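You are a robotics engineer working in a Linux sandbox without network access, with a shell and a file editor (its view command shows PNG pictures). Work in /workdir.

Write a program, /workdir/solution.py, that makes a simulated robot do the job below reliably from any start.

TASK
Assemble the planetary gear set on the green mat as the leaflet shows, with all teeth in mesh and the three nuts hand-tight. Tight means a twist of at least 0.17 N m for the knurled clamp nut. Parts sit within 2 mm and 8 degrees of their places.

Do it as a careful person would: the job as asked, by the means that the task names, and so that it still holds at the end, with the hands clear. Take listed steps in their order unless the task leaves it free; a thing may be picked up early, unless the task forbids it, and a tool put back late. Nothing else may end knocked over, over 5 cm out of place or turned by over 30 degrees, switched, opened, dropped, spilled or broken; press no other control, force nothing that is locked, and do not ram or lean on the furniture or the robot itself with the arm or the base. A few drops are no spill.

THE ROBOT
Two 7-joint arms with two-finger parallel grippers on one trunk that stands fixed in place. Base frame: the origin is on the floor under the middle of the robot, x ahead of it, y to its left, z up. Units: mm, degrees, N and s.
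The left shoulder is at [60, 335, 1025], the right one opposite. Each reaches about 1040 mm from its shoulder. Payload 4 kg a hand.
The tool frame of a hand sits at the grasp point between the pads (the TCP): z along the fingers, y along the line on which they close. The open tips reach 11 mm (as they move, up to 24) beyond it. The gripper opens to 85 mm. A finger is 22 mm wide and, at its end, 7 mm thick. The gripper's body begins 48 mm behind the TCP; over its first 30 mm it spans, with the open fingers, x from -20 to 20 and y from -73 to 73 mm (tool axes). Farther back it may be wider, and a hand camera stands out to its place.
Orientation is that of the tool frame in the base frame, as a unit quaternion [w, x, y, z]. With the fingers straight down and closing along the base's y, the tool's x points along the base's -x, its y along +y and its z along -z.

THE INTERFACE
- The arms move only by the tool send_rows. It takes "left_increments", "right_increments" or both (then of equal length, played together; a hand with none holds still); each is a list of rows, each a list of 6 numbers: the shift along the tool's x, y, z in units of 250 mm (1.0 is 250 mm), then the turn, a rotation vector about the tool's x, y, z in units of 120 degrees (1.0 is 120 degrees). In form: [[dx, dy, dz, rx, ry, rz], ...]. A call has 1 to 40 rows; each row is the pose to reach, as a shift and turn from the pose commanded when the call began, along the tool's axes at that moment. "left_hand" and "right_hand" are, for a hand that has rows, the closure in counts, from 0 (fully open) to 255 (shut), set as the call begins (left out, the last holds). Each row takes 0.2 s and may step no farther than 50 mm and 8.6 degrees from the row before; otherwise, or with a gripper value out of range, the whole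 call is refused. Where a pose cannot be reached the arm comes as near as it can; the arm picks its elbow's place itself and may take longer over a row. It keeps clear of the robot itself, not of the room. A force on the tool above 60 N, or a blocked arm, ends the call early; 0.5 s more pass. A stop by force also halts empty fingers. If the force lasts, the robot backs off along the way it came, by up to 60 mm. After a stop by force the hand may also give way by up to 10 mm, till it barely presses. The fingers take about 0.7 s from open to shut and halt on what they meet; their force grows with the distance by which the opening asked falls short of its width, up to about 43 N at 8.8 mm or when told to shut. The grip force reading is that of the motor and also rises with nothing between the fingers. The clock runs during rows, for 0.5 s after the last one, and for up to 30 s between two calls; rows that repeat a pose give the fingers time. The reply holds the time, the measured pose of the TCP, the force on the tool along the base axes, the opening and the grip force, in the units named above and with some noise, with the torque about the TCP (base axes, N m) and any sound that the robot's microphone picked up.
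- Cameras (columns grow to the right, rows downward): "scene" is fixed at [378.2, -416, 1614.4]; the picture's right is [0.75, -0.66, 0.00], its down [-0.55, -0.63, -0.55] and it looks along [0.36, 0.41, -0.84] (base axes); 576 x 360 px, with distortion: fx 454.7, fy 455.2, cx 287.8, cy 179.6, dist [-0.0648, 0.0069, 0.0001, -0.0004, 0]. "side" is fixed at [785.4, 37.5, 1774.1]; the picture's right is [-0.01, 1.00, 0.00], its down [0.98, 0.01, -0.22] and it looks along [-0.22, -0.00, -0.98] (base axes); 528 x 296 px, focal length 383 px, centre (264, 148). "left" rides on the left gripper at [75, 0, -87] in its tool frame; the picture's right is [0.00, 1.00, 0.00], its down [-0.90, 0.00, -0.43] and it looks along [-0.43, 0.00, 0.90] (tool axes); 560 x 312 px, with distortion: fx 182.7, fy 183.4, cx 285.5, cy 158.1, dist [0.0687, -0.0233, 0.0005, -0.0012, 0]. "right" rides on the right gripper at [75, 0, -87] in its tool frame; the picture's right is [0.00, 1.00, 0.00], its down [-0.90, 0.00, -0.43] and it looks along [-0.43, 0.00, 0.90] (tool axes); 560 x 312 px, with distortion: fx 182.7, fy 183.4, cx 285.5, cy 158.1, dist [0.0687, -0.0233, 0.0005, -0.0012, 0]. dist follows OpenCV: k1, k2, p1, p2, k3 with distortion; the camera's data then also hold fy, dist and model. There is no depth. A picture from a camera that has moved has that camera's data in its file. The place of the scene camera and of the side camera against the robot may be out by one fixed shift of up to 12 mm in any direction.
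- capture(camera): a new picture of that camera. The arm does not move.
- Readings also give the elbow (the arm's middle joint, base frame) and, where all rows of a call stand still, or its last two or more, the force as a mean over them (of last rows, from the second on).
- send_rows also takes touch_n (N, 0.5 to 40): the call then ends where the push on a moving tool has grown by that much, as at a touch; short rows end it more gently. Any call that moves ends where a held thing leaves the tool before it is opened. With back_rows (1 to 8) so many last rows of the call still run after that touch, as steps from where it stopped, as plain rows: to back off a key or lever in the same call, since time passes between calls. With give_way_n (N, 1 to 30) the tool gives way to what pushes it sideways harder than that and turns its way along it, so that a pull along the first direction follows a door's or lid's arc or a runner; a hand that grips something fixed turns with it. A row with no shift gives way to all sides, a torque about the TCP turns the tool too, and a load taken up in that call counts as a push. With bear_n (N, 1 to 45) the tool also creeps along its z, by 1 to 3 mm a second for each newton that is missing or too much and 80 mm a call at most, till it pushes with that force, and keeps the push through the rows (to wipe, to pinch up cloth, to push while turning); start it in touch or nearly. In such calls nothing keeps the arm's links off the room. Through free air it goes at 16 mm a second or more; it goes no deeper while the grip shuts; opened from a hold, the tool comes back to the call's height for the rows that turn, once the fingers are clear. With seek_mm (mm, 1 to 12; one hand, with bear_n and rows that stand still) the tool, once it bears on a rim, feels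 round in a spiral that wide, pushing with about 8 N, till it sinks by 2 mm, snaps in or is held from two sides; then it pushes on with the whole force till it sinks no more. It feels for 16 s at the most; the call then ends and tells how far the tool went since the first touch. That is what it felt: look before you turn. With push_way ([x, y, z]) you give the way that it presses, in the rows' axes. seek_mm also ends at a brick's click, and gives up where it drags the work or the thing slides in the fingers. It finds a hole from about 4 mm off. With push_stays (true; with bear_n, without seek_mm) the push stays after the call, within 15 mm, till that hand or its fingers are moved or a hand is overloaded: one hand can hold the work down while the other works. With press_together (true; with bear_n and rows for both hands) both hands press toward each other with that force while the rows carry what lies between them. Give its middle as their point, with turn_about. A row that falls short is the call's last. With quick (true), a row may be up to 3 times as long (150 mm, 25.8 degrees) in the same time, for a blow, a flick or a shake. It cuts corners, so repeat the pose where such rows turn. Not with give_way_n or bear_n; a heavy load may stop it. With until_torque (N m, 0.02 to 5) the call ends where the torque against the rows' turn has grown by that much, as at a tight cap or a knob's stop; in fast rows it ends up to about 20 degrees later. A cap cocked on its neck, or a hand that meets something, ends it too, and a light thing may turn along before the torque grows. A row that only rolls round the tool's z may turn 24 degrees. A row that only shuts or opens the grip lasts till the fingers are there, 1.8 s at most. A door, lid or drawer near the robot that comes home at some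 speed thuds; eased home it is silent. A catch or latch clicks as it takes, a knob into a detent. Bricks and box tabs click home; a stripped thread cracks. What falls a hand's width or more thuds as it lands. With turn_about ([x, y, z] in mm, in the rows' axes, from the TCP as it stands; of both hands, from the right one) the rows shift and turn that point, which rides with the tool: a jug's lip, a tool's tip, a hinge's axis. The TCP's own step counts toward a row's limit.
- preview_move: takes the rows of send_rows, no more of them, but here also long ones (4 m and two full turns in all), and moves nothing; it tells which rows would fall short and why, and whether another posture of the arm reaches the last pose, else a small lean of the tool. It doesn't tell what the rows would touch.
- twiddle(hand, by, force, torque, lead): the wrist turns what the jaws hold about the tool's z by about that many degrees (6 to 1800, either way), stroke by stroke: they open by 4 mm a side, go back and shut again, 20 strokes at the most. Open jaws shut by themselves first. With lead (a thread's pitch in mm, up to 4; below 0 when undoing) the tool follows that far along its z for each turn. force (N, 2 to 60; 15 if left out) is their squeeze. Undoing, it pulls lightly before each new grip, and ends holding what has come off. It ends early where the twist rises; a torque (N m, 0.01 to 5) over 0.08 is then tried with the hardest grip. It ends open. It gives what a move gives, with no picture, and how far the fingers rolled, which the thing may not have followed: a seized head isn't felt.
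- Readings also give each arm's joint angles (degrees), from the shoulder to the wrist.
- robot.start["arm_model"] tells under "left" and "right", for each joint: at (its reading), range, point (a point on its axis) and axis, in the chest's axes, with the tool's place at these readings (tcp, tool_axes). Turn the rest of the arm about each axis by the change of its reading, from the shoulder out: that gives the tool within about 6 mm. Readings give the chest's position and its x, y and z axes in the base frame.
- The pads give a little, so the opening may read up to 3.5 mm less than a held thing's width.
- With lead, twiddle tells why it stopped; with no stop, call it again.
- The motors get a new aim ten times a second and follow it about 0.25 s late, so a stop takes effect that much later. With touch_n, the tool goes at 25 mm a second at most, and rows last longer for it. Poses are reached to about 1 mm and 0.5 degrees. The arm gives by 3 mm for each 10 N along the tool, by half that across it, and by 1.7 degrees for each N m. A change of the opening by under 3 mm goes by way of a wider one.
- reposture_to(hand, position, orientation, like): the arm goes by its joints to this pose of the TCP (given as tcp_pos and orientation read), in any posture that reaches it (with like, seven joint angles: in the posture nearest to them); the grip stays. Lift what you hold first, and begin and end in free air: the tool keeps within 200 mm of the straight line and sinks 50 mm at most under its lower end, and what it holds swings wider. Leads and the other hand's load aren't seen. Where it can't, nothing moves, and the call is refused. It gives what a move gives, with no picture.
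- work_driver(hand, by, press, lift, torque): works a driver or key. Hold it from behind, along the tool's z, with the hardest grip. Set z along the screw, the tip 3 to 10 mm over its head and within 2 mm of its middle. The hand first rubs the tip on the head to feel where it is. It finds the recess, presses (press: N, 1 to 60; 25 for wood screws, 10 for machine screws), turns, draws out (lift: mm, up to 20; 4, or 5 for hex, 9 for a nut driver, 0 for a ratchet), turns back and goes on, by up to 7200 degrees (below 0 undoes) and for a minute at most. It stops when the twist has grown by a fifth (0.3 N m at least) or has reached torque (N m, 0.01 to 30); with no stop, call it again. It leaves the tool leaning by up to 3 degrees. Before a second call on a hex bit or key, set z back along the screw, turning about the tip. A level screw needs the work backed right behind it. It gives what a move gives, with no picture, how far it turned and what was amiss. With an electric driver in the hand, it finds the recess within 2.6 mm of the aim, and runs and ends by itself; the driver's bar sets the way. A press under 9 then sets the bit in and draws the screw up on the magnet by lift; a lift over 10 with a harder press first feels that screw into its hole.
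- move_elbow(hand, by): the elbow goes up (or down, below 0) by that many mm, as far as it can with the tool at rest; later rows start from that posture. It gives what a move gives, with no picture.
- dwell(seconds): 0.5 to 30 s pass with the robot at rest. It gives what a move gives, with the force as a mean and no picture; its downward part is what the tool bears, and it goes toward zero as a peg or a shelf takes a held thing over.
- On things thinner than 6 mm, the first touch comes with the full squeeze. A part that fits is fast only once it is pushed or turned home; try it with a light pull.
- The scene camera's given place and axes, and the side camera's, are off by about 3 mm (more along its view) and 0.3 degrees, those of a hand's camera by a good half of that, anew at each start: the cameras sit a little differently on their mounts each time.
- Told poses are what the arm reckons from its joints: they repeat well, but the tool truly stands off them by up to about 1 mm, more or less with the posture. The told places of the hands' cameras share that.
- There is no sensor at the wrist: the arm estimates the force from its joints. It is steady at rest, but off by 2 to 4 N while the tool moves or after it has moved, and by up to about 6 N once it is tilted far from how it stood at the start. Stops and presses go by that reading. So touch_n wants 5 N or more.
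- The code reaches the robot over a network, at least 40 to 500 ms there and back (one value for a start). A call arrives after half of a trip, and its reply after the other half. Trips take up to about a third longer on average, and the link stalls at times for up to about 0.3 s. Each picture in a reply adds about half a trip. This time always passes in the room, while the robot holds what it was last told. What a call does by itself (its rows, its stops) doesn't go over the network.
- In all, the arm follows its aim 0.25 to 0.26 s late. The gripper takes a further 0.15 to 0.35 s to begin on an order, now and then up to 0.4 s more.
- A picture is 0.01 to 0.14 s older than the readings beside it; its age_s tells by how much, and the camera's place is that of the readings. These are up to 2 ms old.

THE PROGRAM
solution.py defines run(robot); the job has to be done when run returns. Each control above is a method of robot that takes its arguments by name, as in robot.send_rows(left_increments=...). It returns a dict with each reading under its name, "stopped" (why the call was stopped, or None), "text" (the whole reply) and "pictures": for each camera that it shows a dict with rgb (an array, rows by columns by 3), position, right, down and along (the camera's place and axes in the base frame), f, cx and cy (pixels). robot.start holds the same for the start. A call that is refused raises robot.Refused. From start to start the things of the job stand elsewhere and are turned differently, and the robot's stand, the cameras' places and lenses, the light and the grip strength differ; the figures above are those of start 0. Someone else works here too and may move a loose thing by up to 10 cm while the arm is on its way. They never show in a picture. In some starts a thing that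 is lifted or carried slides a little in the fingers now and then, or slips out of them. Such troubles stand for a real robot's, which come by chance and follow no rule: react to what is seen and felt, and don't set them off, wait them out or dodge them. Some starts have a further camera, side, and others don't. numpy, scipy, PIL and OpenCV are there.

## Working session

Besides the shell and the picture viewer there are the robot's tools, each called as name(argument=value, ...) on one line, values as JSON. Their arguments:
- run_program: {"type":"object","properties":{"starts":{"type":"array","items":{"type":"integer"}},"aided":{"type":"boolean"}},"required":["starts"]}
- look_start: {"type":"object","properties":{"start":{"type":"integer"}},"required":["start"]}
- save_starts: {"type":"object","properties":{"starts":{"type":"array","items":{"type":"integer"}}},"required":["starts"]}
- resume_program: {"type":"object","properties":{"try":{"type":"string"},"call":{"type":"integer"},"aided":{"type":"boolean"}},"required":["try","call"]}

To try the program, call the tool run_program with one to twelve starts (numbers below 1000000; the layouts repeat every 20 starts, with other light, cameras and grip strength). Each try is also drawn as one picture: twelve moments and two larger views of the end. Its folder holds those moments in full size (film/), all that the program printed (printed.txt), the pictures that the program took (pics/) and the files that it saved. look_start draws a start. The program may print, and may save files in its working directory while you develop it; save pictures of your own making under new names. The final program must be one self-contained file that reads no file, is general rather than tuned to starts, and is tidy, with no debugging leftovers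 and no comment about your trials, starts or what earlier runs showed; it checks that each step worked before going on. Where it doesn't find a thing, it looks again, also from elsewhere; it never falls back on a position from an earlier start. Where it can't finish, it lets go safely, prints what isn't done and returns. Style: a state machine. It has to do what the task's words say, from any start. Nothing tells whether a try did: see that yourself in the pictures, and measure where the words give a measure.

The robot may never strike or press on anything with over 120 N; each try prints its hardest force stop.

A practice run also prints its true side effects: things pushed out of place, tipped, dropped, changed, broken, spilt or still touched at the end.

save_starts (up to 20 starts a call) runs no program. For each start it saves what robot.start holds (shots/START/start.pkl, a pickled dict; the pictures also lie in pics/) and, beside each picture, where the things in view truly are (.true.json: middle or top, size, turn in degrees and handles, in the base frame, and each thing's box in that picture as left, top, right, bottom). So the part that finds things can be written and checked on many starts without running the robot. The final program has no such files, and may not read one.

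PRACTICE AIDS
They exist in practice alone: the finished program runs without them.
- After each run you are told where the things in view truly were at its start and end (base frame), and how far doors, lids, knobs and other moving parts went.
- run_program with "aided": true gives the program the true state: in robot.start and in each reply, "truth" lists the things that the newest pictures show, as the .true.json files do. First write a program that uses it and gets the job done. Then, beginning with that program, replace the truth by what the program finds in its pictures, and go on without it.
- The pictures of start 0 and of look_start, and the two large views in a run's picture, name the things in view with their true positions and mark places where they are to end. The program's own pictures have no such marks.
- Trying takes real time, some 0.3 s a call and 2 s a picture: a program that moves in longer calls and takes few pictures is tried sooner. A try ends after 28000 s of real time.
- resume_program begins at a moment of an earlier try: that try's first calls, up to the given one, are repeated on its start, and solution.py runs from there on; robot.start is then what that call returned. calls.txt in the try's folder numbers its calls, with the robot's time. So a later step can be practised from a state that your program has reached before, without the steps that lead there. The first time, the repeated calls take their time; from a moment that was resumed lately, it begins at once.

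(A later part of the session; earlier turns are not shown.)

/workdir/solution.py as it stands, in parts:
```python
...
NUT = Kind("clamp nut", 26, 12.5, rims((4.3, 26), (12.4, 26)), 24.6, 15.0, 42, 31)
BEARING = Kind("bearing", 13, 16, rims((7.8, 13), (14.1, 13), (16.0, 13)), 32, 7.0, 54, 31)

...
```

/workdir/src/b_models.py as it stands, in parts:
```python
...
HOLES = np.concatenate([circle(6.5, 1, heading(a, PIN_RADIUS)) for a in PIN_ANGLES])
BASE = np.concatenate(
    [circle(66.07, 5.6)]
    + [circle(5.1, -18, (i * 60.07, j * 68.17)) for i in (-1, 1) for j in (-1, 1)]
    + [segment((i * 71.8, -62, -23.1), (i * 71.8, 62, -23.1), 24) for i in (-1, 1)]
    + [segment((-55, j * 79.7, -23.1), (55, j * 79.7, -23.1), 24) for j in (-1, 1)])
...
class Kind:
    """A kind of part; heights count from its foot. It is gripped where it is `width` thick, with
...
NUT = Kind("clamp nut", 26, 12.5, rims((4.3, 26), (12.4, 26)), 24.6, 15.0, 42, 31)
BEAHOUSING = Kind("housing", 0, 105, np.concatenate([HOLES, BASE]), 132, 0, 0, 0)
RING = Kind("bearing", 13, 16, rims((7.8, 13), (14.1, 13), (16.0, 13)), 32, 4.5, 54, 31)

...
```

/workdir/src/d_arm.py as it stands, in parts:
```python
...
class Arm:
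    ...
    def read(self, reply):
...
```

```bash
cd /workdir && cat src/a_view.py src/c_find.py
```

```text
from functools import cached_property

import cv2
import numpy as np
from scipy.ndimage import maximum_filter
from scipy.optimize import least_squares
from scipy.spatial.transform import Rotation

UP = np.array([0.0, 0.0, 1.0])


def rot(axis, degrees):
    return Rotation.from_euler(axis, degrees, degrees=True).as_matrix()


def heading(degrees, length=1.0):
    return length * np.array([np.cos(np.radians(degrees)), np.sin(np.radians(degrees)), 0.0])


def bearing_of(vector):
    return float(np.degrees(np.arctan2(vector[1], vector[0])))


def wrap(angle, period=360.0):
    return (angle + period / 2) % period - period / 2


def span(vector):
    """Horizontal length."""
    return float(np.hypot(vector[0], vector[1]))


# ---------------------------------------------------------------- pictures

CAMERA_AT = np.array([75.0, 0.0, -87.0])
CAMERA_AXES = np.array([[0, 1, 0], [-1, 0, 0], [0, 0, 1]]) @ rot("y", 25.5)


def tip_length(opening):
    """How far the fingertips reach beyond the TCP."""
    return float(np.interp(opening, (0, 13, 21, 31, 45, 65, 85), (24.6, 24.8, 24.6, 23.9, 22.3, 18.3, 11.6)))


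def finger(opening, side):
    """Points that fill a finger and its links, in the tool frame."""
    sections = ((0, 7), (10, 8), (20, 10), (30, 15), (40, 22), (50, 32), (70, 40))
    return np.array([(x * (11 + back / 10), side * (opening / 2 + y * thick), tip_length(opening) - back)
                     for back, thick in sections for x in (-1, -0.5, 0, 0.5, 1) for y in (0, 0.5, 1)])


class View:
    """A picture of a hand camera. mount corrects its place and axes on the tool, and shift takes
    its given place into the frame of the arm's own readings."""

    def __init__(self, picture, mount, shift, opening):
        self.rgb = np.asarray(picture["rgb"], np.float32)
        self.focal = np.array([picture["f"], picture.get("fy", picture["f"])])
        self.centre = np.array([picture["cx"], picture["cy"]]) - 0.5
        self.dist = picture.get("dist", np.zeros(5))
        self.opening = opening
        u, _, vt = np.linalg.svd([picture["right"], picture["down"], picture["along"]])
        self.tool = (u @ vt).T @ CAMERA_AXES
        self.tcp = np.asarray(picture["position"]) - self.tool @ CAMERA_AT + shift
        self.remount(mount)
        smooth = cv2.GaussianBlur(self.rgb, (0, 0), 0.6)
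        self.slopes = [cv2.Scharr(smooth, -1, *way, scale=1 / 32) for way in ((1, 0), (0, 1))]

    def remount(self, mount):
        self.eye = self.tcp + self.tool @ (CAMERA_AT + mount[:3])
        turn = Rotation.from_rotvec(mount[3:], degrees=True).as_matrix()
        self.axes = CAMERA_AXES @ (self.tool @ turn).T

    def project(self, points):
        local = (points - self.eye) @ self.axes.T
        depth = np.maximum(local[..., 2], 1.0)
        x, y = np.clip(local[..., 0] / depth, -1.9, 1.9), np.clip(local[..., 1] / depth, -1.2, 1.2)
        k1, k2, p1, p2, k3 = self.dist
        r2 = np.minimum(x * x + y * y, 3.2)
        gain = 1 + r2 * (k1 + r2 * (k2 + r2 * k3))
        bent = np.stack([x * gain + 2 * p1 * x * y + p2 * (r2 + 2 * x * x),
                         y * gain + 2 * p2 * x * y + p1 * (r2 + 2 * y * y)], -1)
        return bent * self.focal + self.centre

    def inside(self, pixels):
        height, width = self.rgb.shape[:2]
        return (pixels > 2).all(-1) & (pixels < [width - 3, height - 3]).all(-1)

    @cached_property
    def free(self):
        """The pixels that the hand leaves free."""
        mask = np.zeros(self.rgb.shape[:2], np.float32)
        mask[2:-30, 2:-2] = 1
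        for side in (-1, 1):
            pixels = self.project(finger(self.opening, side) @ self.tool.T + self.tcp)
            cv2.fillConvexPoly(mask, cv2.convexHull(np.int32(pixels)), 0)
        return cv2.erode(mask, np.ones((5, 5)))

    @cached_property
    def paints(self):
        """Masks of the materials, judged by their colour against the green of the mat."""
        log = np.log(self.rgb + 4)
        red, blue, light = log[..., 0] - log[..., 1], log[..., 2] - log[..., 1], log[..., 1]
        green = (red < -0.11) & (blue < 0.03) & (light > 3.8)
        red, blue, light = (tone - np.median(tone[green] if green.any() else tone) for tone in (red, blue, light))
        steel = (red > 0.17) & (red < 0.42) & (blue > 0.06) & (blue < 0.3)
        masks = {"mat": np.hypot(red, blue) < 0.12, "steel": steel, "dark": light < -0.55,
                 "black": steel & (light < -0.15), "warm": (red > 0.18) & (blue < 0.09),
                 "yellow": (red > 0.3) & (blue < -0.35)}
        return {name: mask.astype(np.float32) for name, mask in masks.items()}

    @staticmethod
    def sample(image, pixels):
        pixels = np.asarray(pixels, np.float32)
        return cv2.remap(image, pixels[..., 0], pixels[..., 1], cv2.INTER_CUBIC,
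                         borderMode=cv2.BORDER_REPLICATE)

    def colours(self, points):
        return self.sample(self.rgb, self.project(points).reshape(-1, points.shape[-2], 2))

    def edges(self, points, ahead, reach):
        """The strongest edge within reach pixels across each point of an outline."""
        pixels = self.project(points)
        along = self.project(ahead) - pixels
        normal = along[:, ::-1] * [1, -1] / (np.linalg.norm(along, axis=1, keepdims=True) + 1e-9)
        steps = np.arange(-reach, reach + 0.01, 0.1)
        track = pixels[:, None] + normal[:, None] * steps[:, None]
        gx, gy = (self.sample(slope, track) for slope in self.slopes)
        nx, ny = normal[:, 0, None, None], normal[:, 1, None, None]
        across = np.linalg.norm(gx * nx + gy * ny, axis=2)
        aslant = np.linalg.norm(gx * ny - gy * nx, axis=2)
        peak = (across[:, 1:-1] >= across[:, :-2]) & (across[:, 1:-1] > across[:, 2:])
        merit = np.where(peak & (across > 1.5 * aslant)[:, 1:-1], across[:, 1:-1], 0)
        best = (merit * np.exp(-(steps[1:-1] / reach) ** 2)).argmax(1)
        found = (merit[np.arange(len(best)), best] > 3.0) & self.inside(pixels)
        return pixels + normal * steps[1:-1][best, None], normal, found


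def circle(radius, z, at=(0.0, 0.0), pitch=1.2):
    """An outline: pairs of a point and of a point just ahead of it."""
    count = int(np.clip(2 * np.pi * radius / pitch, 16, 120))
    angle = np.linspace(0, 2 * np.pi, count, endpoint=False)[:, None] + [0, 0.01]
    return np.stack([at[0] + radius * np.cos(angle), at[1] + radius * np.sin(angle),
                     np.full_like(angle, z)], -1)


def segment(start, end, count):
    share = np.linspace(0, 1, count)[:, None, None] + np.array([0, 0.01])[:, None]
    return np.array(start) + share * (np.array(end) - start)


def posed(outline, pose):
    """An outline at a pose: x, y, z, yaw and, if given, the lean of its axis along x and y."""
    turn = rot("z", pose[3])
    if len(pose) > 4:
        turn = Rotation.from_rotvec([-pose[5], pose[4], 0], degrees=True).as_matrix() @ turn
    return outline @ turn.T + pose[:3]


def misses(view, points, seen):
    pixels, normal, found = seen
    return ((view.project(points) - pixels) * normal).sum(1)[found]


def soften(errors, scale=0.35):
    """Errors in pixels, bent so that least squares disregards strays."""
    return np.sign(errors) * np.sqrt(np.log1p((errors / scale) ** 2))


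def fit(view, outline, pose, slack, reaches=(2.5, 1.8, 1.3, 1.0)):
    """Lays an outline on the edges of a view. slack is how far each number of the pose may be
    out. Returns the pose and the share of the outline that has an edge under it."""
    prior, slack = np.array(pose, float), np.array(slack, float)
    free, pose = slack > 0, prior.copy()
    for reach in reaches:
        model = posed(outline, pose)
        seen = view.edges(model[:, 0], model[:, 1], reach)

        def errors(values):
            pose[free] = values
            off = misses(view, posed(outline[:, 0], pose), seen)
            return np.r_[soften(off, 0.35 * reach), 2 * (values - prior[free]) / slack[free]]

        pose[free] = least_squares(errors, pose[free], x_scale=1.0, max_nfev=12).x
    off = misses(view, posed(outline[:, 0], pose), seen)
    return pose, float((np.abs(off) < 0.5).sum() / len(outline))


# ---------------------------------------------------------------- finding things

def blend(image, weights):
    return cv2.filter2D(np.ascontiguousarray(image, np.float32), -1, weights.astype(np.float32),
                        borderType=cv2.BORDER_CONSTANT)


def likeness(view, kind, feet, pitch):
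    """For a level grid of places: how much the view looks as if that kind stood there, and how
    well it can tell."""
    edges, faces = LOOKS[kind]
    faces += (("mat", kind.radius + 12, kind.radius + 28, -FLOOR_HEIGHT if kind is HOUSING else 0),)
    pixels = {z: view.project(feet + z * UP) for z in {entry[-1] for entry in edges + faces}}
    free = {z: view.sample(view.free, grid) > 0.9 for z, grid in pixels.items()}
    z = edges[0][1]
    flat = cv2.GaussianBlur(20 * np.sqrt(np.maximum(view.sample(view.rgb, pixels[z]), 0) + 8), (0, 0), 0.6)
    slope = (cv2.Scharr(flat, -1, 0, 1) + 1j * cv2.Scharr(flat, -1, 1, 0)) / (32 * pitch)
    grain = (slope ** 2).sum(2) / ((np.abs(slope) ** 2).sum(2) + 64) * free[z]
    size = int((kind.radius + 28) / pitch)
    x, y = pitch * np.mgrid[-size:size + 1, -size:size + 1]
    radius, twice = np.hypot(x, y), 2 * np.arctan2(y, x)
    rings = [np.exp(-((radius - r) / (0.5 * pitch + 0.2)) ** 2) for r, _ in edges]
    rings = np.mean([ring / ring.sum() for ring in rings], 0)
    seen = blend(free[z], rings)
    score = blend(grain.real, rings * np.cos(twice)) + blend(grain.imag, rings * np.sin(twice))
    score = np.maximum(score, 0) / np.maximum(seen, 0.75)
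    for paint, inner, outer, z in faces:
        face = (radius >= inner) & (radius <= outer)
        share = blend(view.sample(view.paints[paint], pixels[z]) * free[z], face / face.sum())
        share /= blend(free[z], face / face.sum()) + 0.01
        score *= np.clip(0.3 + share / 0.4 if paint == "mat" else share / 0.6, 0, 1)
    slant = np.hypot(*(feet - view.eye)[..., :2].T).T / (view.eye[2] - feet[..., 2] - kind.height)
    return score, np.clip(seen * 4 - 2, 0, 1) / (1 + (slant / 0.55) ** 4)


def spot(views, kind, middle, reach, pitch=1.0):
    """The places (score, foot) within reach of middle at which that kind may stand, best first."""
    margin = kind.radius + 28
    steps = [np.arange(-half - margin, half + margin, pitch) for half in np.broadcast_to(reach, 2)]
    feet = np.stack(np.meshgrid(*steps, [0.0], indexing="ij"), -1)[:, :, 0] + middle
    total, weight = np.zeros(feet.shape[:2]), np.full(feet.shape[:2], 0.05)
    for view in views:
        near = np.ix_(*(np.abs(step + middle[i] - view.eye[i]) < 0.9 * (view.eye[2] - middle[2]) + margin
                        for i, step in enumerate(steps)))
        if min(weight[near].shape) > 2 * margin / pitch:
            score, trust = likeness(view, kind, feet[near], pitch)
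            total[near] += maximum_filter(score, 3) * trust
            weight[near] += trust
    score = cv2.GaussianBlur(total / weight, (0, 0), 0.8)
    peaks = (score == maximum_filter(score, int(14 / pitch))) & (score > 0.1)
    peaks &= (np.abs(feet - middle)[..., :2] <= reach).all(-1)
    return sorted(zip(score[peaks].tolist(), feet[peaks]), key=lambda found: -found[0])


def find_housing(view, middle, reach, heights):
    """The score and the place of the housing's floor; its size in the picture tells its height."""
    step = 1.0 if heights < 20 else 2.5
    found = [best for z in np.arange(-heights, heights + 0.1, 2 * step)
             for best in spot([view], HOUSING, middle + z * UP, reach, step)[:1]]
    return max(found, key=lambda best: best[0], default=(0.0, middle))


def find_yaw(view, outline, place, period):
    """The turn at which most of an outline has an edge under it."""
    def support(yaw):
        model = posed(outline, np.r_[place, yaw])
        return view.edges(model[:, 0], model[:, 1], 1.5)[2].sum()

    yaws = np.arange(-period / 2, period / 2, 1.0)
    counted = np.array([support(yaw) for yaw in yaws])
    return yaws[np.argmax(counted + np.roll(counted, 1) + np.roll(counted, -1))]


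def calibrate(views, housing):
    """The camera's mount and the housing's pose, from views with the fingers wide open."""
    outline, values = HOUSING.outline, np.r_[np.zeros(6), housing]
    for scale in (3.0, 0.35, 0.35):
        seen = []
        for view in views:
            view.remount(values[:6])
            guess = values[6:] if scale < 1 else np.r_[find_housing(view, housing[:3], 15, 10)[1], housing[3]]
            model = posed(outline, fit(view, outline, guess, (6, 6, 6, 2), (3, 2, 1.3, 1))[0])
            pads = OPEN_PADS @ view.tool.T + view.tcp
            seen.append((view.edges(model[:, 0], model[:, 1], 1.0), pads[:, 0],
                         view.edges(pads[:, 0], pads[:, 1], 5.0 if scale > 1 else 2.0)))

        def errors(trial):
            rows = [trial[:3] / 2, trial[3:6] / 0.2]
            points = posed(outline[:, 0], trial[6:])
            for view, (on_housing, pads, on_pads) in zip(views, seen):
                view.remount(trial[:6])
                rows += [soften(misses(view, points, on_housing), scale),
                         soften(misses(view, pads, on_pads), scale)]
            return np.concatenate(rows)

        values = least_squares(errors, values, max_nfev=30).x
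    errors(values)
    quality = min(fit(view, outline, values[6:], (1, 1, 1, 0), (1,))[1] for view in views)
    return values[:6], values[6:], quality


def measure(view, kind, foot, reach):
    """The exact pose of a part that stands within reach of foot, or None."""
    for score, place in spot([view], kind, foot, reach, 0.5)[:1]:
        yaw = find_yaw(view, kind.outline, place, 120) if kind is PLATE else 0
        pose, quality = fit(view, kind.outline, np.r_[place, yaw], (2, 2, 0, 4 * (kind is PLATE)), (1.8, 1.3, 1))
        if kind in (PLANET, SUN):
            pose[3] = tooth_phase(view, kind, pose)[0]
        note("measure", kind.name, round(score, 2), round(quality, 2))
        if score > 0.25 and quality > 0.3:
            return pose
    return None


def polar(view, pose, radii, z, count=360):
    """Colours on circles round the axis of a part, by radius and by degree."""
    angle = np.linspace(0, 2 * np.pi, count, endpoint=False)
    points = np.stack([np.outer(radii, np.cos(angle)), np.outer(radii, np.sin(angle)),
                       np.full((len(radii), count), float(z))], -1)
    return view.colours(posed(points, np.r_[pose[:3], 0, pose[4:]]))


def tooth_phase(view, kind, pose):
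    """The direction of one tooth of a gear, and how clearly its teeth show (0 to 1)."""
    if kind is RING:
        signal = np.log(polar(view, pose, np.arange(53.6, 55.3, 0.4), 14, 720).sum(2) + 20)
    else:
        band = np.arange(kind.radius - 4.0, kind.radius - 1.0, 0.4)
        colour = polar(view, pose, band, 9.0, 720)
        signal = colour[..., 0] - colour[..., 1]
        signal = signal / (signal.std() + 1) - 0.5 * colour.mean(2) / (colour.mean(2).std() + 1)
    signal = signal.mean(0)
    pitch = 720 // kind.teeth
    local = np.convolve(np.tile(signal, 3), np.ones(pitch) / pitch, "same")[720:1440]
    signal = signal - local
    signal = np.tanh(signal / (1.5 * signal.std() + 1e-9))
    wave = np.mean(signal * np.exp(1j * kind.teeth * np.linspace(0, 2 * np.pi, 720, endpoint=False)))
    return np.degrees(np.angle(wave)) / kind.teeth, float(np.sqrt(2) * abs(wave) / (signal.std() + 1e-9))
```

```bash
cd /workdir && cat src/d_arm.py
```

```text
# ---------------------------------------------------------------- the arms

DOWN = np.diag([-1.0, 1.0, -1.0])
SHUT = 255
ARM_LENGTH, HAND_LENGTH = 726.0, 309.5      # from the shoulder to the wrist, and on to the TCP


class Trouble(Exception):
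    """A step did not work."""


def counts(opening):
    return int(np.clip(round((85.1 - opening) / 0.335), 0, SHUT))


def axes_of(attitude):
    """The tool's axes at an attitude: the heading of its camera side, the tilt of the fingers
    toward that side, and a roll about the fingers."""
    turn, tilt, roll = attitude
    return rot("z", turn + 180) @ rot("y", tilt) @ DOWN @ rot("z", roll)


def clearance(place, attitude, opening, obstacles):
    """The least gap between the fingers and some upright cylinders (x, y, top, radius)."""
    points = np.r_[finger(opening, -1), finger(opening, 1)] @ axes_of(attitude).T + place
    return min([np.maximum(np.hypot(*(points[:, :2] - (x, y)).T) - radius, points[:, 2] - top).min()
                for x, y, top, radius in obstacles], default=99.0)


class Arm:
    """One arm. aim and attitude are what it was last told; the rest is what it last read."""

    def __init__(self, robot, side):
        self.robot, self.side = robot, side
        self.sign = 1 if side == "left" else -1
        self.shoulder = np.array([60.0, 335.0 * self.sign, 1025.0])
        self.mount, self.shifts = np.zeros(6), []
        self.read(robot.start)
        self.aim, self.aim_axes = self.tcp.copy(), self.axes.copy()
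        self.attitude = np.array([wrap(bearing_of(self.axes[:, 0]) + 180 * self.sign) - 180 * self.sign, 0, 0])

    def read(self, reply):
        w, x, y, z = reply[self.side + "_orientation"]
        self.axes = Rotation.from_quat([x, y, z, w]).as_matrix()
        self.tcp = np.array(reply[self.side + "_tcp_pos"], float)
        self.force = np.array(reply[self.side + "_ft_force"], float)
        self.torque = np.array(reply[self.side + "_ft_torque"], float)
        self.opening = float(reply[self.side + "_grip_width"])
        self.stopped, self.text = reply["stopped"], reply["text"]

    def adopt(self):
        """Takes the pose that was reached as the pose that is commanded."""
        self.aim, self.aim_axes = self.tcp.copy(), self.axes.copy()
        turn = bearing_of(self.axes[:, 1]) + 90
        tilt = np.degrees(np.arcsin(np.clip(self.axes[2, 0], -1, 1)))
        self.attitude = np.array([self.attitude[0] + wrap(turn - self.attitude[0]), tilt, 0])

    def reaches(self, place, attitude):
        return np.linalg.norm(place - HAND_LENGTH * axes_of(attitude)[:, 2] - self.shoulder) < ARM_LENGTH

    def send(self, poses, grip=None, **options):
        """Plays poses (place, attitude). Returns whether the last one was reached."""
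        rows = [[*(self.aim_axes.T @ (place - self.aim) / 250),
                 *(Rotation.from_matrix(self.aim_axes.T @ axes_of(attitude)).as_rotvec(degrees=True) / 120)]
                for place, attitude in poses]
        options[self.side + "_increments"] = [[float(n) for n in row] for row in rows]
        if grip is not None:
            options[self.side + "_hand"] = grip
        self.read(self.robot.send_rows(**options))
        start, (goal, attitude) = self.aim, poses[-1]
        self.aim, self.aim_axes, self.attitude = goal.copy(), axes_of(attitude), attitude.copy()
        if "out of reach" in self.text:
            self.adopt()
            return False
        if self.stopped and "touch_n" in options and span(goal - start) < 0.01:
            self.aim[2] = self.tcp[2]
        elif self.stopped:
            self.adopt()
        return not self.stopped

    def move(self, *places, attitude=None, grip=None, step=35.0, rest=1, **options):
        """Goes through the places, turning to the attitude on the longest leg."""
        places = [self.aim] + [np.array(place, float) for place in places or [self.aim]]
        goal = self.attitude if attitude is None else np.array(attitude, float)
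        legs = [np.linalg.norm(b - a) for a, b in zip(places, places[1:])]
        turning = int(np.argmax([span(b - a) for a, b in zip(places, places[1:])]))
        poses = []
        for leg, (a, b) in enumerate(zip(places, places[1:])):
            first = self.attitude if leg <= turning else goal
            last = goal if leg >= turning else self.attitude
            count = int(np.ceil(max(legs[leg] / step, np.abs(last - first).sum() / 8)))
            poses += [(a + (b - a) * i / count, first + (last - first) * i / count) for i in range(1, count + 1)]
        poses += [(places[-1], goal)] * max(rest, 0 if poses else 1)
        size = 20 if np.abs(goal - self.attitude).sum() > 160 else 40
        return all(self.send(poses[i:i + size], grip, **options) for i in range(0, len(poses), size))

    def go(self, *places, **options):
        """A move through free air, which has to arrive."""
        if not self.move(*places, **options):
            raise Trouble(f"the {self.side} hand did not get to its place ({self.stopped or 'out of reach'})")

    def set_fingers(self, grip):
        self.move(grip=grip, rest=5)

    def rest(self, seconds=0.5):
        self.read(self.robot.dwell(seconds=seconds))

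    def look(self):
        picture = self.robot.capture(camera=self.side)["pictures"][self.side]
        view = View(picture, self.mount, 0, self.opening)
        self.shifts.append(self.tcp - view.tcp)
        view.tcp = view.tcp + np.median(self.shifts, 0)
        view.remount(self.mount)
        return view
```

```bash
cd /workdir && cat src/e_job.py
```

```text
# ---------------------------------------------------------------- the job

STEPS = ([(RING, None)] + [(kind, a) for kind in (PIN, BUSH, PLANET) for a in PIN_ANGLES]
         + [(SUN, None), (PLATE, None)] + [(NUT, a) for a in POST_ANGLES] + [(BEARING, None)])
TILT = 22.0
HOLD = np.array([-3.0, 0.0, 0.0])       # where a part's axis crosses the plane of the fingertips


class Job:
    """The state machine. Each state is a method that returns the next state."""

    def __init__(self, robot):
        self.robot = robot
        self.left, self.right = Arm(robot, "left"), Arm(robot, "right")
        self.arm = None
        self.done, self.troubles = 0, 0
        self.loose = []                 # (kind, place) of the parts that lie about
        self.pose = None                # of the part in work, where it was last seen
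        self.foot, self.spin = None, 0  # of the held part: in the tool frame, and against the heading
        self.ring_gap = 0.0

    def run(self):
        state = self.get_ready
        while state:
            try:
                state = state()
            except (Trouble, self.robot.Refused) as trouble:
                print(f"{self.kind.name}: {trouble}")
                self.troubles += 1
                state = self.recover if self.troubles < 4 else self.give_up

    # ---- what follows from the step in hand

    @property
    def kind(self):
        return STEPS[min(self.done, len(STEPS) - 1)][0]

    @property
    def floor(self):
        return self.arm.housing[2]

    def seat(self, step=None):
        """Where the foot of a step's part comes to rest."""
        kind, angle = STEPS[self.done if step is None else step]
        housing = self.arm.housing
        radius = 0 if angle is None else POST_RADIUS if kind is NUT else PIN_RADIUS
        return housing[:3] + heading(housing[3] + (angle or 0), radius) + kind.seat * UP

    def built(self):
        """What stands on the housing, as cylinders."""
        housing = self.arm.housing
        posts = [housing[:3] + heading(housing[3] + a, POST_RADIUS) for a in POST_ANGLES]
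        found = [(*post[:2], post[2] + top, radius) for post in posts
                 for top, radius in ((PLATE.seat, 7), (STUD_TOP, 4))]
        for step, (kind, _) in enumerate(STEPS[:self.done]):
            if kind in (PIN, PLANET, SUN, NUT):
                found.append((*(self.seat(step) + kind.height * UP), kind.width / 2))
        return found

    def held_at(self):
        return self.arm.tcp + self.arm.axes @ self.foot

    # ---- ways of moving

    def travel(self, place, attitude, grip=None):
        """Over everything on the mat, and sideways only in front of the leaflet."""
        arm = self.arm
        level = max(top for _, _, top, _ in self.built()) + 18
        level += 30 if self.foot is None else -(axes_of(attitude) @ self.foot)[2]
        level, front = max(level, self.floor + 75), arm.housing[0] + 70
        way = [[*arm.aim[:2], max(arm.aim[2], level)]]
        if abs(arm.aim[1] - place[1]) > 25:
            way += [[front, p[1], max(p[2], level)] for p in (arm.aim, place) if p[0] > front]
        if span(place - arm.aim) < 4 and abs(attitude[0] - arm.attitude[0]) < 4:
            arm.go(place, attitude=attitude, grip=grip)
        else:
            arm.go(*way, [*place[:2], max(place[2], level)], place, attitude=attitude, grip=grip)

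    def park(self):
        arm = self.arm
        place = np.array([480.0, 400.0 * arm.sign, 960.0])
        if hasattr(arm, "housing"):
            self.travel(place, (0, 0, 0), grip=0)
        else:
            arm.go([*arm.aim[:2], max(arm.aim[2], place[2])], place, attitude=(0, 0, 0), grip=0)

    def use(self, arm):
        if self.arm not in (None, arm):
            self.park()
        self.arm = arm

    def settle(self, goal, tool_point=np.zeros(3)):
        """Brings a point of the tool to a goal near by, by the arm's readings."""
        arm = self.arm
        for _ in range(3):
            error = goal - arm.tcp - arm.axes @ tool_point
            if span(error) < 0.35 and abs(error[2]) < 0.8:
                break
            arm.go(arm.aim + error * (1.0 if np.linalg.norm(error) > 2 else 0.7), step=8)

    def hold_for(self, kind, attitude):
        """The foot of a part in the tool frame, as it is to be gripped."""
        if kind is RING:
            return np.array([0, RING_WALL, tip_length(kind.width) + kind.tips])
        return HOLD + [0, 0, tip_length(kind.width)] - axes_of(attitude).T @ UP * kind.tips

    def best_attitude(self, foot, headings, tilts, hold, opening, obstacles):
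        """Of the attitudes that reach, the first one that leaves the fingers room."""
        choices = []
        for rank, turn in enumerate(headings):
            for tilt in tilts:
                attitude = np.array([turn, tilt, 0.0])
                place = foot - axes_of(attitude) @ hold(attitude)
                if all(self.arm.reaches(place + up * UP, attitude) for up in (0, 60)):
                    room = min(clearance(place, attitude, opening, obstacles), 4.0)
                    choices.append((rank + (tilt - tilts[0]) / 2 - 10 * room, len(choices), attitude))
        if not choices:
            raise Trouble("out of reach")
        return min(choices)[2]

    # ---- states

    def get_ready(self):
        for self.arm in (self.left, self.right):
            self.park()
        self.arm = None
        return self.survey

    def survey(self):
        guess = self.find_housing()
        for arm in (self.right, self.left):
            self.use(arm)
            views, attitude = [], np.array([0, TILT, 0])
            for away, aside, roll in ((150, 50, 0), (80, 0, -100), (80, 0, 100), (70, 0, 0)):
                arm.go(guess[:3] - away * axes_of(attitude)[:, 2] + [0, aside * arm.sign, 0],
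                       attitude=attitude + [0, 0, roll], grip=0)
                views.append(arm.look())
            arm.mount, arm.housing, quality = calibrate(views, guess)
            if quality < 0.4:
                raise Trouble("the housing does not show clearly")
            self.scan()
        return self.find

    def scan(self):
        arm, views = self.arm, []
        for ahead, aside in ((-150, 70), (-150, 270), (40, 270)):
            attitude = (0, 25, 0)
            eye = arm.housing[:3] + [ahead, aside * arm.sign, 195]
            self.travel(eye - axes_of(attitude) @ CAMERA_AT, attitude, grip=0)
            views.append(arm.look())
        self.note(views)

    def find(self):
        kind = self.kind
        place = self.candidate(kind)
        self.use(self.left if kind in (RING, NUT) or place[1] > self.left.housing[1] + 60 else self.right)
        place[2] = self.floor - FLOOR_HEIGHT + (RACK_FLOOR if kind is PIN else 0)
        self.pose = np.r_[place, 0]
        attitude = self.best_attitude(place, [0], np.arange(TILT, 46, 3), lambda a: self.hold_for(kind, a), 0, [])
        self.travel(place + [-25, 0, 105], attitude, grip=0)
        self.pose = self.recognise(self.arm.look(), 110)
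        return self.approach

    def approach(self):
        arm, kind, pose = self.arm, self.kind, self.pose
        others = [(*p[:2], self.floor - FLOOR_HEIGHT + k.height + 4, k.radius)
                  for k, p in self.loose if span(p - pose[:3]) > 15]
        others.append((*arm.housing[:2], self.floor + RING.height, 67))
        first = 30 if kind is RING else wrap(pose[3] - arm.housing[3], 120) / 2 if kind is PLATE else 0
        attitude = self.best_attitude(
            pose[:3], first + np.array([0, 15, -15, 30, -30, 45, -45, 60, -60, 75, -75, 90, -90]),
            [0] if kind is RING else np.arange(TILT, 46, 3), lambda a: self.hold_for(kind, a),
            kind.width + 18, others)
        place = pose[:3] - axes_of(attitude) @ self.hold_for(kind, attitude)
        self.travel(place + (kind.height - kind.tips + 10) * UP, attitude, counts(kind.width + 22))
        self.pose = self.recognise(arm.look(), 8)
        return self.grasp

    def grasp(self):
        arm, kind, pose = self.arm, self.kind, self.pose
        hold = self.hold_for(kind, arm.attitude)
        self.settle(pose[:3] + (kind.height - kind.tips + 4) * UP, hold)
        if not arm.move(arm.aim - (kind.height - kind.tips + 4) * UP, step=4, touch_n=12,
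                        grip=counts(kind.width + 16)):
            raise Trouble("the fingers met something")
        self.settle(pose[:3], hold)
        arm.set_fingers(SHUT)
        if abs(arm.opening - kind.width) > 2.5:
            raise Trouble(f"the fingers shut to {arm.opening} mm")
        self.foot = arm.axes.T @ (pose[:3] - arm.tcp)
        self.foot[1] = hold[1]
        self.spin = pose[3] - arm.attitude[0]
        self.log("grip")
        arm.go(arm.aim + 25 * UP, step=8)
        self.log("lift")
        return self.carry

    def carry(self):
        arm, kind, seat = self.arm, self.kind, self.seat()
        angle, yaw = STEPS[self.done][1], arm.housing[3]
        if kind is RING:
            headings = [yaw + 30]
        elif kind is NUT:
            headings = [bearing_of(seat - arm.shoulder) + 50]
        elif kind in (PLANET, SUN, PLATE):
            period = 360 / (kind.teeth or 3)
            wanted = yaw + {PLANET: (angle or 0) + 2.8 * self.ring_gap, SUN: -3.5 * self.ring_gap, PLATE: 0}[kind]
            headings = sorted(wrap(wanted - self.spin, period) + period * np.arange(-3, 4), key=abs)
        else:
            headings = [0, 15, -15, 30, -30, 45, -45]
        attitude = self.best_attitude(seat, headings, [arm.attitude[1]], lambda a: self.foot,
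                                      kind.width + 7, [] if kind is NUT else self.built())
        hover = np.array([*seat[:2], self.floor + kind.entry + 8])
        self.travel(hover - axes_of(attitude) @ self.foot, attitude)
        self.log("hover")
        if arm.opening < kind.width - 3:
            raise Trouble("it left the fingers")
        self.foot = self.in_hand(arm.look())
        self.settle(hover - 5 * UP, self.foot)
        return self.insert

    def lower(self, height, force):
        """Straight down until the held part's foot is at that height or meets something."""
        arm = self.arm
        arm.move(arm.aim - (self.held_at()[2] - height + 5) * UP, step=1.5, touch_n=force)
        self.log("lower")
        return self.held_at()[2] - height

    def wiggle(self, radius, twist):
        """Bears lightly on what the part has met, and feels round on a small circle."""
        arm = self.arm
        foot, attitude = arm.aim + arm.aim_axes @ self.foot, arm.attitude.copy()
        poses = []
        for share in np.linspace(0, 1, 25)[1:]:
            turned = attitude + [twist * np.sin(2 * np.pi * share), 0, 0]
            off = heading(720 * share, radius * min(1, 6 * share, 6 - 6 * share))
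            poses.append((foot + off - 3.5 * UP - axes_of(turned) @ self.foot, turned))
        arm.send(poses)
        self.log("wiggle")

    def insert(self):
        arm, kind = self.arm, self.kind
        goal = self.seat()[2]
        if kind is NUT:
            goal += THREAD_TURNS * THREAD_PITCH
        elif kind is BEARING:
            goal = self.floor + BOSS_TOP - 2.5
        elif kind is RING:
            goal = self.floor + RIM_TOP - RING.tips
        for radius in (0.7, 1.3, 2.0, None):
            if self.lower(goal, 12) < 2.0:
                return self.catch_thread if kind is NUT else self.release
            if radius:
                self.wiggle(radius, radius * (50 / kind.teeth if kind in (PLANET, SUN) else 0.7))
        raise Trouble("it does not go in")

    def release(self):
        arm, kind = self.arm, self.kind
        self.foot = None
        arm.set_fingers(counts(kind.width + 7))
        arm.go(arm.aim + 35 * UP, step=8)
        self.log("up")
        arm.look()
        return self.press if kind in (RING, BEARING) else self.inspect

    def catch_thread(self):
        arm = self.arm
        foot, attitude = arm.aim + arm.aim_axes @ self.foot, arm.attitude.copy()
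        foot[2] = self.held_at()[2] - 1
        turns = [attitude - [turn, 0, 0] for turn in np.linspace(0, 100, 15)[1:]]
        arm.send([(foot - axes_of(turned) @ self.foot, turned) for turned in turns])
        before = self.held_at()[2]
        self.log("turn")
        arm.go(arm.aim + 5 * UP, step=1)
        self.log("pull")
        if self.held_at()[2] > before + 2.5:
            raise Trouble("the thread did not catch")
        arm.go(arm.aim - 4 * UP, step=1)
        self.foot = None
        arm.set_fingers(counts(NUT.width + 12))
        arm.go(arm.aim + 20 * UP, step=8)
        return self.tighten

    def tighten(self):
        arm, seat = self.arm, self.seat()
        hold = np.array([0, 0, tip_length(NUT.width) - 5])
        attitude = self.best_attitude(seat + (NUT.tips + 5) * UP - 50 * UP, [bearing_of(seat - arm.shoulder)],
                                      np.arange(0, 15, 0.5), lambda a: hold, 0, [])
        print("attitude", attitude)
        turned = 100.0
        for _ in range(12):
            rise = max(THREAD_TURNS - turned / 360, 0) * THREAD_PITCH
            goal = seat + (rise + NUT.tips + 5) * UP
            place = goal - axes_of(attitude) @ hold
            arm.go([*place[:2], max(place[2], arm.aim[2])], place, attitude=attitude, grip=counts(NUT.width + 12))
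            self.settle(goal, hold)
            reply = self.robot.twiddle(hand=arm.side, by=440, force=15, torque=0.25, lead=THREAD_PITCH)
            arm.read(reply)
            arm.adopt()
            turned += abs(reply["fingers rolled"])
            self.log(f"twiddle {turned}")
            if arm.stopped and turned > 360 * (THREAD_TURNS - 0.5):
                arm.go(arm.aim + 35 * UP, step=8)
                return self.inspect
        raise Trouble("the nut does not come tight")

    def press(self):
        """The fingertips push a ring or a bearing home, since they can't follow it into its pocket."""
        self.use(self.left)
        arm, kind = self.arm, self.kind
        top, turn, opening = self.seat() + kind.height * UP, arm.housing[3], 20
        if kind is RING:
            top, turn, opening = top + heading(turn + 120, 58.5), turn + 30, 0
        attitude, tips = np.array([turn, 0, 0]), np.array([0, 0, tip_length(opening)])
        self.travel(top + 22 * UP - axes_of(attitude) @ tips, attitude, counts(opening))
        self.settle(top + 16 * UP, tips)
        arm.move(arm.aim - 24 * UP, step=1.5, touch_n=12)
        self.log(f"press {arm.tcp + arm.axes @ tips - top}")
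        arm.send([(arm.aim - 3 * UP + heading(turn, 1.2 * (turn < 360)), attitude) for turn in range(0, 420, 30)])
        self.log(f"pressed {arm.tcp + arm.axes @ tips - top}")
        arm.go(arm.aim + 40 * UP, step=8)
        return self.inspect

    def inspect(self):
        arm = self.arm
        for offset, attitude in (([-30, 0, 100], (0, TILT, 0)), ([-90, 0, 100], (0, 35, 0))):
            self.travel(arm.housing[:3] + offset, attitude, grip=0)
            self.check(arm.look())
        self.loose = [(k, p) for k, p in self.loose if span(p - self.pose[:3]) > 15]
        self.done, self.troubles = self.done + 1, 0
        return self.find if self.done < len(STEPS) else self.finish

    def recover(self):
        self.log("recover")
        if self.foot is not None:
            return self.give_up
        self.arm.go(self.arm.aim + 40 * UP, grip=counts(self.kind.width + 16))
        return self.find

    def give_up(self):
        self.arm.look()
        print("Not done:", ", ".join(kind.name for kind, _ in STEPS[self.done:]))

    def finish(self):
        self.park()
```

```bash
cd /workdir && cat aid.py dev.py t6.py build.sh; nproc; free -g
```

```text
import pickle, sys
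np.set_printoptions(precision=1,suppress=True,linewidth=170)
class Spy:
    def __init__(s,r): s.r=r; s.start=r.start; s.n=0; s.truth=r.start.get('truth'); s.Refused=r.Refused; s.last={}
    def __getattr__(s,k):
        def f(**a):
            x=getattr(s.r,k)(**a); s.n+=1; s.truth=x.get('truth') or s.truth
            if k!='capture': s.last=x
            for l in x['text'].split('\n'):
                if 'heard' in l or (l.startswith('stopped') and 'as much as was asked' not in l): print(s.n,'   >>',l[:200])
            return x
        return f
NAMES={RING:'toothed ring gear',PIN:'planet pin',BUSH:'bronze planet bush',PLANET:'planet gear',SUN:'sun gear shaft',PLATE:'carrier top plate',NUT:'knurled clamp nut',BEARING:'sun shaft bearing'}
VIEWS=[];JOB=[]
_look=Arm.look
def look(A):
    v=_look(A);j=JOB[0];d={k:x for k,x in v.__dict__.items() if k in('focal','centre','dist','opening','tool','tcp','eye','axes')}
    d.update(png=cv2.imencode('.png',v.rgb.astype(np.uint8))[1],tag=sys._getframe(1).f_code.co_name,kind=j.kind.name,done=j.done,truth=j.robot.truth,side=A.side,H=getattr(A,'housing',None),mount=A.mount,foot=j.foot,n=j.robot.n,pose=j.pose,spin=j.spin,attitude=A.attitude)
    VIEWS.append(d);return v
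Arm.look=look
class Logged(Job):
    def true(s,k,near):
        ts=[t for t in s.robot.truth or [] if t['name']==NAMES[k]]
        return min(ts,key=lambda t:np.linalg.norm(np.array(t['centre'])-near)) if ts else None
    def log(s,tag):
        A=s.arm;t=s.true(s.kind,A.tcp);o=''
        if t:
            f=np.array(t['centre'])-s.kind.height/2*UP
            o='true-seat %s tilt %s yaw %s'%(f-s.seat(),t['tilt'],t['yaw'])
            if s.foot is not None: o+=' true-est %s'%(f-s.held_at())
        print(s.robot.n,s.kind.name,tag,(s.held_at()-s.seat()) if s.foot is not None else A.tcp,'F',A.force,'w',A.opening,'h %.0f'%A.attitude[0],o,'STOP' if A.stopped else '')
class Aided(Logged):
    def find_housing(s): return np.array([705,40,764,0.])
    def note(s,views):
        s.loose=[(k,np.array(t['centre'],float)) for t in s.robot.truth for k in NAMES if NAMES[k]==t['name'] and span(np.array(t['centre'])-[705,40,0])>70]
    def candidate(s,k):
        s.note(0);c=[p for kk,p in s.loose if kk is k]
        if not c: raise Trouble('none')
        return c[0].copy()
    def recognise(s,v,reach):
        k=s.kind;t=s.true(k,s.pose[:3]);c=np.r_[t['centre'][:2],s.pose[2]]
        if t['tilt']>10: raise Trouble('lies')
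        if span(c-s.pose[:3])>reach: raise Trouble('moved')
        p,q=max([fit(v,k.outline,np.r_[c+(heading(y+30+90*0,0)),y],[4,4,0,8 if k is PLATE else 0],(4,2.5,1.8,1.3,1)if k is PLATE else(2.5,1.8,1.3,1)) for y in ([t['yaw']-30] if k is PLATE else [0])],key=lambda t:t[1])
        if k.teeth: p[3]=tooth_phase(v,k,p)[0]
        return p
    def in_hand(s,v):
        k=s.kind;A=s.arm;e=np.r_[v.tcp+v.tool@s.foot,s.spin+A.attitude[0]]
        p,q=max([fit(v,k.outline,e-[0,0,d,0],[1,1,3,0]) for d in (0,3,6)],key=lambda t:t[1])
        print('   in hand',p[:3]-e[:3],round(q,2))
        return v.tool.T@(p[:3]-v.tcp)
    def check(s,v):
        if s.done in(0,6,7,8,9) and v.tcp[0]>660:
            p,q=fit(v,RING.outline,np.r_[s.arm.housing[:3],0],[2,2,0,0]);ph,c=tooth_phase(v,RING,p)
            s.ring_gap=wrap(ph+180/42-s.arm.housing[3],360/42);print('   ring',round(ph,2),round(c,2),round(wrap(s.true(RING,p[:3])['yaw'],360/42),2))
def run(robot):
    j=Aided(Spy(robot));JOB.append(j)
    try: j.run()
    finally: pickle.dump(VIEWS,open('views.pkl','wb'));print('END',j.done,'\n'*600)
import glob,pickle,json
from PIL import Image
for f in sorted(glob.glob('/workdir/src/[a-c]_*.py')): exec(compile(open(f).read(),f,'exec'))
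np.set_printoptions(precision=2,suppress=True,linewidth=170)
def save(name,ims,cols=None):
    if isinstance(ims,np.ndarray): ims=[ims]
    cols=cols or len(ims); h=max(i.shape[0] for i in ims); w=max(i.shape[1] for i in ims)
    W=np.zeros((h*((len(ims)+cols-1)//cols),w*cols,3),np.uint8)
    for k,i in enumerate(ims):
        if i.ndim==2: i=np.dstack([i]*3)
        W[(k//cols)*h:(k//cols)*h+i.shape[0],(k%cols)*w:(k%cols)*w+i.shape[1]]=np.clip(i,0,255)
    Image.fromarray(W).save(name)
def crop(v,c,half,size=300,pts=(),gain=1.0,text=None):
    u=v.project(np.array(c,float)) if len(c)==3 else np.array(c,float); sc=size/2/half; o=u-half
    im=cv2.warpAffine(v.rgb,np.array([[1/sc,0,o[0]],[0,1/sc,o[1]]]),(size,size),flags=cv2.INTER_CUBIC|cv2.WARP_INVERSE_MAP)
    im=np.clip(im*gain,0,255).astype(np.uint8)
    for X,col in zip(pts,[(255,0,0),(0,255,255),(255,255,0),(255,0,255)]*5):
        X=np.asarray(X); X=X[:,0] if X.ndim==3 else X
        for a,b in (v.project(X)-o)*sc: cv2.circle(im,(int(round(a)),int(round(b))),1,col,-1)
    if text: cv2.putText(im,text,(3,14),0,.45,(255,255,255),1)
    return im
def flat(v,c,half,res=.15):
    g=np.arange(-half,half,res);Y,X=np.meshgrid(g+c[1],g+c[0]);return v.colours(np.stack([X,Y,np.full_like(X,c[2])],-1))
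def loadpic(path):
    p=json.load(open(path.replace('.png','.json'))); p['rgb']=np.array(Image.open(path).convert('RGB')); return p
DATA=['runs/007_start0/data.pkl']+sorted(glob.glob('runs/008*/data.pkl'))
def dataset(f,side,mount=np.zeros(6)):
    T,D=pickle.load(open(f,'rb')); P=[p for p in D if p['side']==side]
    b=np.mean([p['tcp']-View(p,np.zeros(6),0,0).tcp for p in P],0)
    V=[View(p,mount,b,p['w']) for p in P]
    for v,p in zip(V,P):
        v.tag=p['tag'];v.t=p['t'];v.truth=p.get('truth') or [dict(t,centre=[578,216,737]) if 'ring g' in t['name'] and p['tag']!='survey' and p['tag']!='cal' else t for t in T]
    return V
def views(run):
    out=[]
    for d in pickle.load(open(f'/workdir/runs/{run}/views.pkl','rb')):
        v=View.__new__(View); v.__dict__.update(d); v.rgb=v.rgb.astype(np.float32)
        sm=cv2.GaussianBlur(v.rgb,(0,0),0.6); v.slopes=[cv2.Scharr(sm,-1,*w,scale=1/32) for w in((1,0),(0,1))]; out.append(v)
    return out
def views(run,tags=None):
    out=[]
    for d in pickle.load(open(f'/workdir/runs/{run}/views.pkl','rb')):
        if tags and d['tag'] not in tags: continue
        v=View.__new__(View); v.__dict__.update(d); v.rgb=(cv2.imdecode(v.png,1) if 'png' in d else v.rgb).astype(np.float32); v.run=run
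        sm=cv2.GaussianBlur(v.rgb,(0,0),0.6); v.slopes=[cv2.Scharr(sm,-1,*w,scale=1/32) for w in((1,0),(0,1))]; out.append(v)
    return out
NAMES={RING:'toothed ring gear',PIN:'planet pin',BUSH:'bronze planet bush',PLANET:'planet gear',SUN:'sun gear shaft',PLATE:'carrier top plate',NUT:'knurled clamp nut',BEARING:'sun shaft bearing'}
KIND={k.name:k for k in NAMES}
def surveys():
    cal=pickle.load(open('cal3.pkl','rb'));S=[]
    for f in DATA:
        V=[v for side in('left','right') for v in dataset(f,side,cal[f,side][0]) if v.tag=='survey']
        S.append((f,V,pickle.load(open(f,'rb'))[0]))
    for r in sorted(glob.glob('runs/02[0-9]_*/views.pkl')+glob.glob('runs/018_*/views.pkl')):
        V=views(r.split('/')[1],['scan'])
        if V: S.append((r,V,V[-1].truth))
    return S
def trues(T,k):
    o=[]
    for t in T:
        if t['name']==NAMES[k]:
            c=np.array(t['centre'],float)
            o.append(c)
    return o
def note(*a): NOTES.append(a)
NOTES=[]
from dev import *
import time
S=surveys()
for k in (PIN,SUN,NUT,BEARING):
    H=[];M=[]
    for name,V,T in S:
        c=spot(V,k,np.array([725,40,734. if k is PIN else 730]),(230,440))
        tr=trues(T,k)
        H.append([round(max([s for s,q in c if span(q-t)<5],default=0)*100) for t in tr])
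        M+=[(round(s*100),int(q[0]),int(q[1])) for s,q in c if all(span(q-t)>5 for t in tr) and span(q-[705,40,0])>75][:1]
    print(k.name,H,'\n    ',sorted(M)[::-1][:5])
A=[]
cal=pickle.load(open('cal3.pkl','rb'))
for f in DATA:
    for side in('left','right'):
        V=dataset(f,side,cal[f,side][0])
        for v in V:
            for k in NAMES:
                if v.tag.startswith(NAMES[k]): A.append((v,k))
for r in('020_start5','020_start7'): A+=[(v,KIND[v.kind]) for v in views(r,['approach'])]
for k in NAMES:
    o=[]
    for v,kk in A:
        if kk is k:
            t=min([t for t in v.truth if t['name']==NAMES[k]],key=lambda t:span(np.array(t['centre'])-v.tcp));c=np.r_[t['centre'][:2],734. if k is PIN else 730]
            NOTES.clear();p=measure(v,k,c+[2,-1,0],8)
            o.append((*(NOTES[0][2:] if NOTES else (0,0)),9 if p is None else span(p[:3]-c),0 if p is None else wrap(p[3]-t['yaw']+30*(k is PLATE),360/(k.teeth or 3)) if k in(PLANET,SUN,PLATE) else 0))
    print(k.name,len(o),'score,quality,err,yaw min',np.min(o,0),'med',np.median(o,0),'max',np.max(o,0))
for f in DATA[:3]:
    V=[v for v in dataset(f,'left') if v.tag=='cal'];t=time.time()
    s,p=find_housing(V[0],np.array([690,60,750.]),(250,350),60);s2,p2=find_housing(V[0],p,15,10);y=find_yaw(V[0],HOUSING.outline,p2,360)
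    print(s,p,s2,p2,y,calibrate(V,np.r_[p2,y]),cal[f,'left'][0],time.time()-t)
#!/bin/bash
# usage: build.sh extra.py...  -> solution.py
cat src/[a-e]_*.py "$@" > solution.py && python3 -m py_compile solution.py
2
               total        used        free      shared  buff/cache   available
Mem:               3           0           3           0           0           3
Swap:              0           0           0
```

```bash
cd /workdir && python3 - <<'E'
s=open('src/b_models.py').read()
s=s.replace('BEAHOUSING = Kind("housing", 0, 105, np.concatenate([HOLES, BASE]), 132, 0, 0, 0)\nRING = Kind("bearing"','BEARING = Kind("bearing"')
open('src/b_models.py','w').write(s)
E
time python3 t6.py
```

```text
planet pin [[43, 36, 76], [54, 27, 64], [49, 30, 76], [51, 30, 74], [44, 36, 77], [49, 34, 74], [45, 29, 76], [44, 18, 74], [41, 19, 73], [44, 25, 74]] 
     [(88, 740, 230), (82, 739, 232), (64, 752, -285), (60, 755, 253), (60, 755, 252)]
sun shaft [[39], [77], [48], [60], [0], [45], [48], [69], [64], [75]] 
     [(36, 878, -132), (35, 878, -132), (33, 873, -129), (33, 779, -247), (26, 856, -94)]
clamp nut [[75, 76, 79], [23, 79, 82], [73, 77, 65], [66, 70, 77], [50, 77, 74], [80, 78, 80], [70, 73, 39], [67, 80, 77], [66, 81, 76], [67, 74, 75]] 
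     [(41, 673, -258), (37, 751, -157), (32, 712, -299), (32, 686, -299), (32, 667, -185)]
bearing [[79], [13], [80], [63], [80], [74], [81], [82], [83], [84]] 
     [(28, 540, 362), (28, 540, 361), (19, 656, -170), (18, 711, -298), (17, 792, -188)]
ring gear 9 score,quality,err,yaw min [0.51 0.57 0.4  0.  ] med [0.8  0.7  0.74 0.  ] max [0.85 0.85 1.25 0.  ]
planet pin 24 score,quality,err,yaw min [0.45 0.52 0.97 0.  ] med [0.85 0.89 1.36 0.  ] max [0.88 1.   5.58 0.  ]
bush 24 score,quality,err,yaw min [0.82 0.76 0.42 0.  ] med [0.85 0.86 1.08 0.  ] max [0.9  1.   1.53 0.  ]
planet gear 22 score,quality,err,yaw min [ 0.56  0.48  0.31 -0.73] med [0.67 0.59 0.88 0.13] max [0.76 0.74 1.47 0.8 ]
sun shaft 6 score,quality,err,yaw min [ 0.6   0.67  0.34 -0.3 ] med [0.64 0.77 0.66 0.08] max [0.72 0.92 1.04 0.5 ]
top plate 6 score,quality,err,yaw min [ 0.68  0.69  2.63 -0.18] med [ 0.71  0.77  2.92 -0.1 ] max [0.74 0.82 3.78 0.35]
clamp nut 18 score,quality,err,yaw min [0.59 0.77 0.37 0.  ] med [0.81 0.86 0.97 0.  ] max [0.84 0.91 1.43 0.  ]
bearing 6 score,quality,err,yaw min [0.36 0.59 0.46 0.  ] med [0.64 0.62 0.97 0.  ] max [0.73 0.7  1.93 0.  ]
0.0 [690.  60. 750.] 0.0 [690.  60. 750.] 88.0 (array([-1.8 ,  2.06, -0.81,  0.28,  0.36,  0.22]), array([691.31,  59.79, 750.89,  88.57]), 0.08056872037914692) [-0.86  1.38 -0.05  0.09 -0.24 -0.01] 21.044891357421875
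0.0 [690.  60. 750.] 0.0 [690.  60. 750.] -26.0 (array([-1.45,  2.24,  0.89,  0.52,  0.44,  0.5 ]), array([691.67,  58.39, 749.8 , -26.62]), 0.07109004739336493) [-0.73  0.39  1.68 -0.1  -0.18 -0.05] 19.54292345046997
0.0 [690.  60. 750.] 0.0 [690.  60. 750.] -29.0 (array([-0.16,  0.53, -0.73,  0.25,  0.06,  0.15]), array([690.68,  59.12, 749.3 , -27.96]), 0.08056872037914692) [ 0.   -0.36 -0.6  -0.12 -0.04 -0.03] 18.57179617881775
real	2m41.267s
user	2m30.051s
sys	0m5.579s
```

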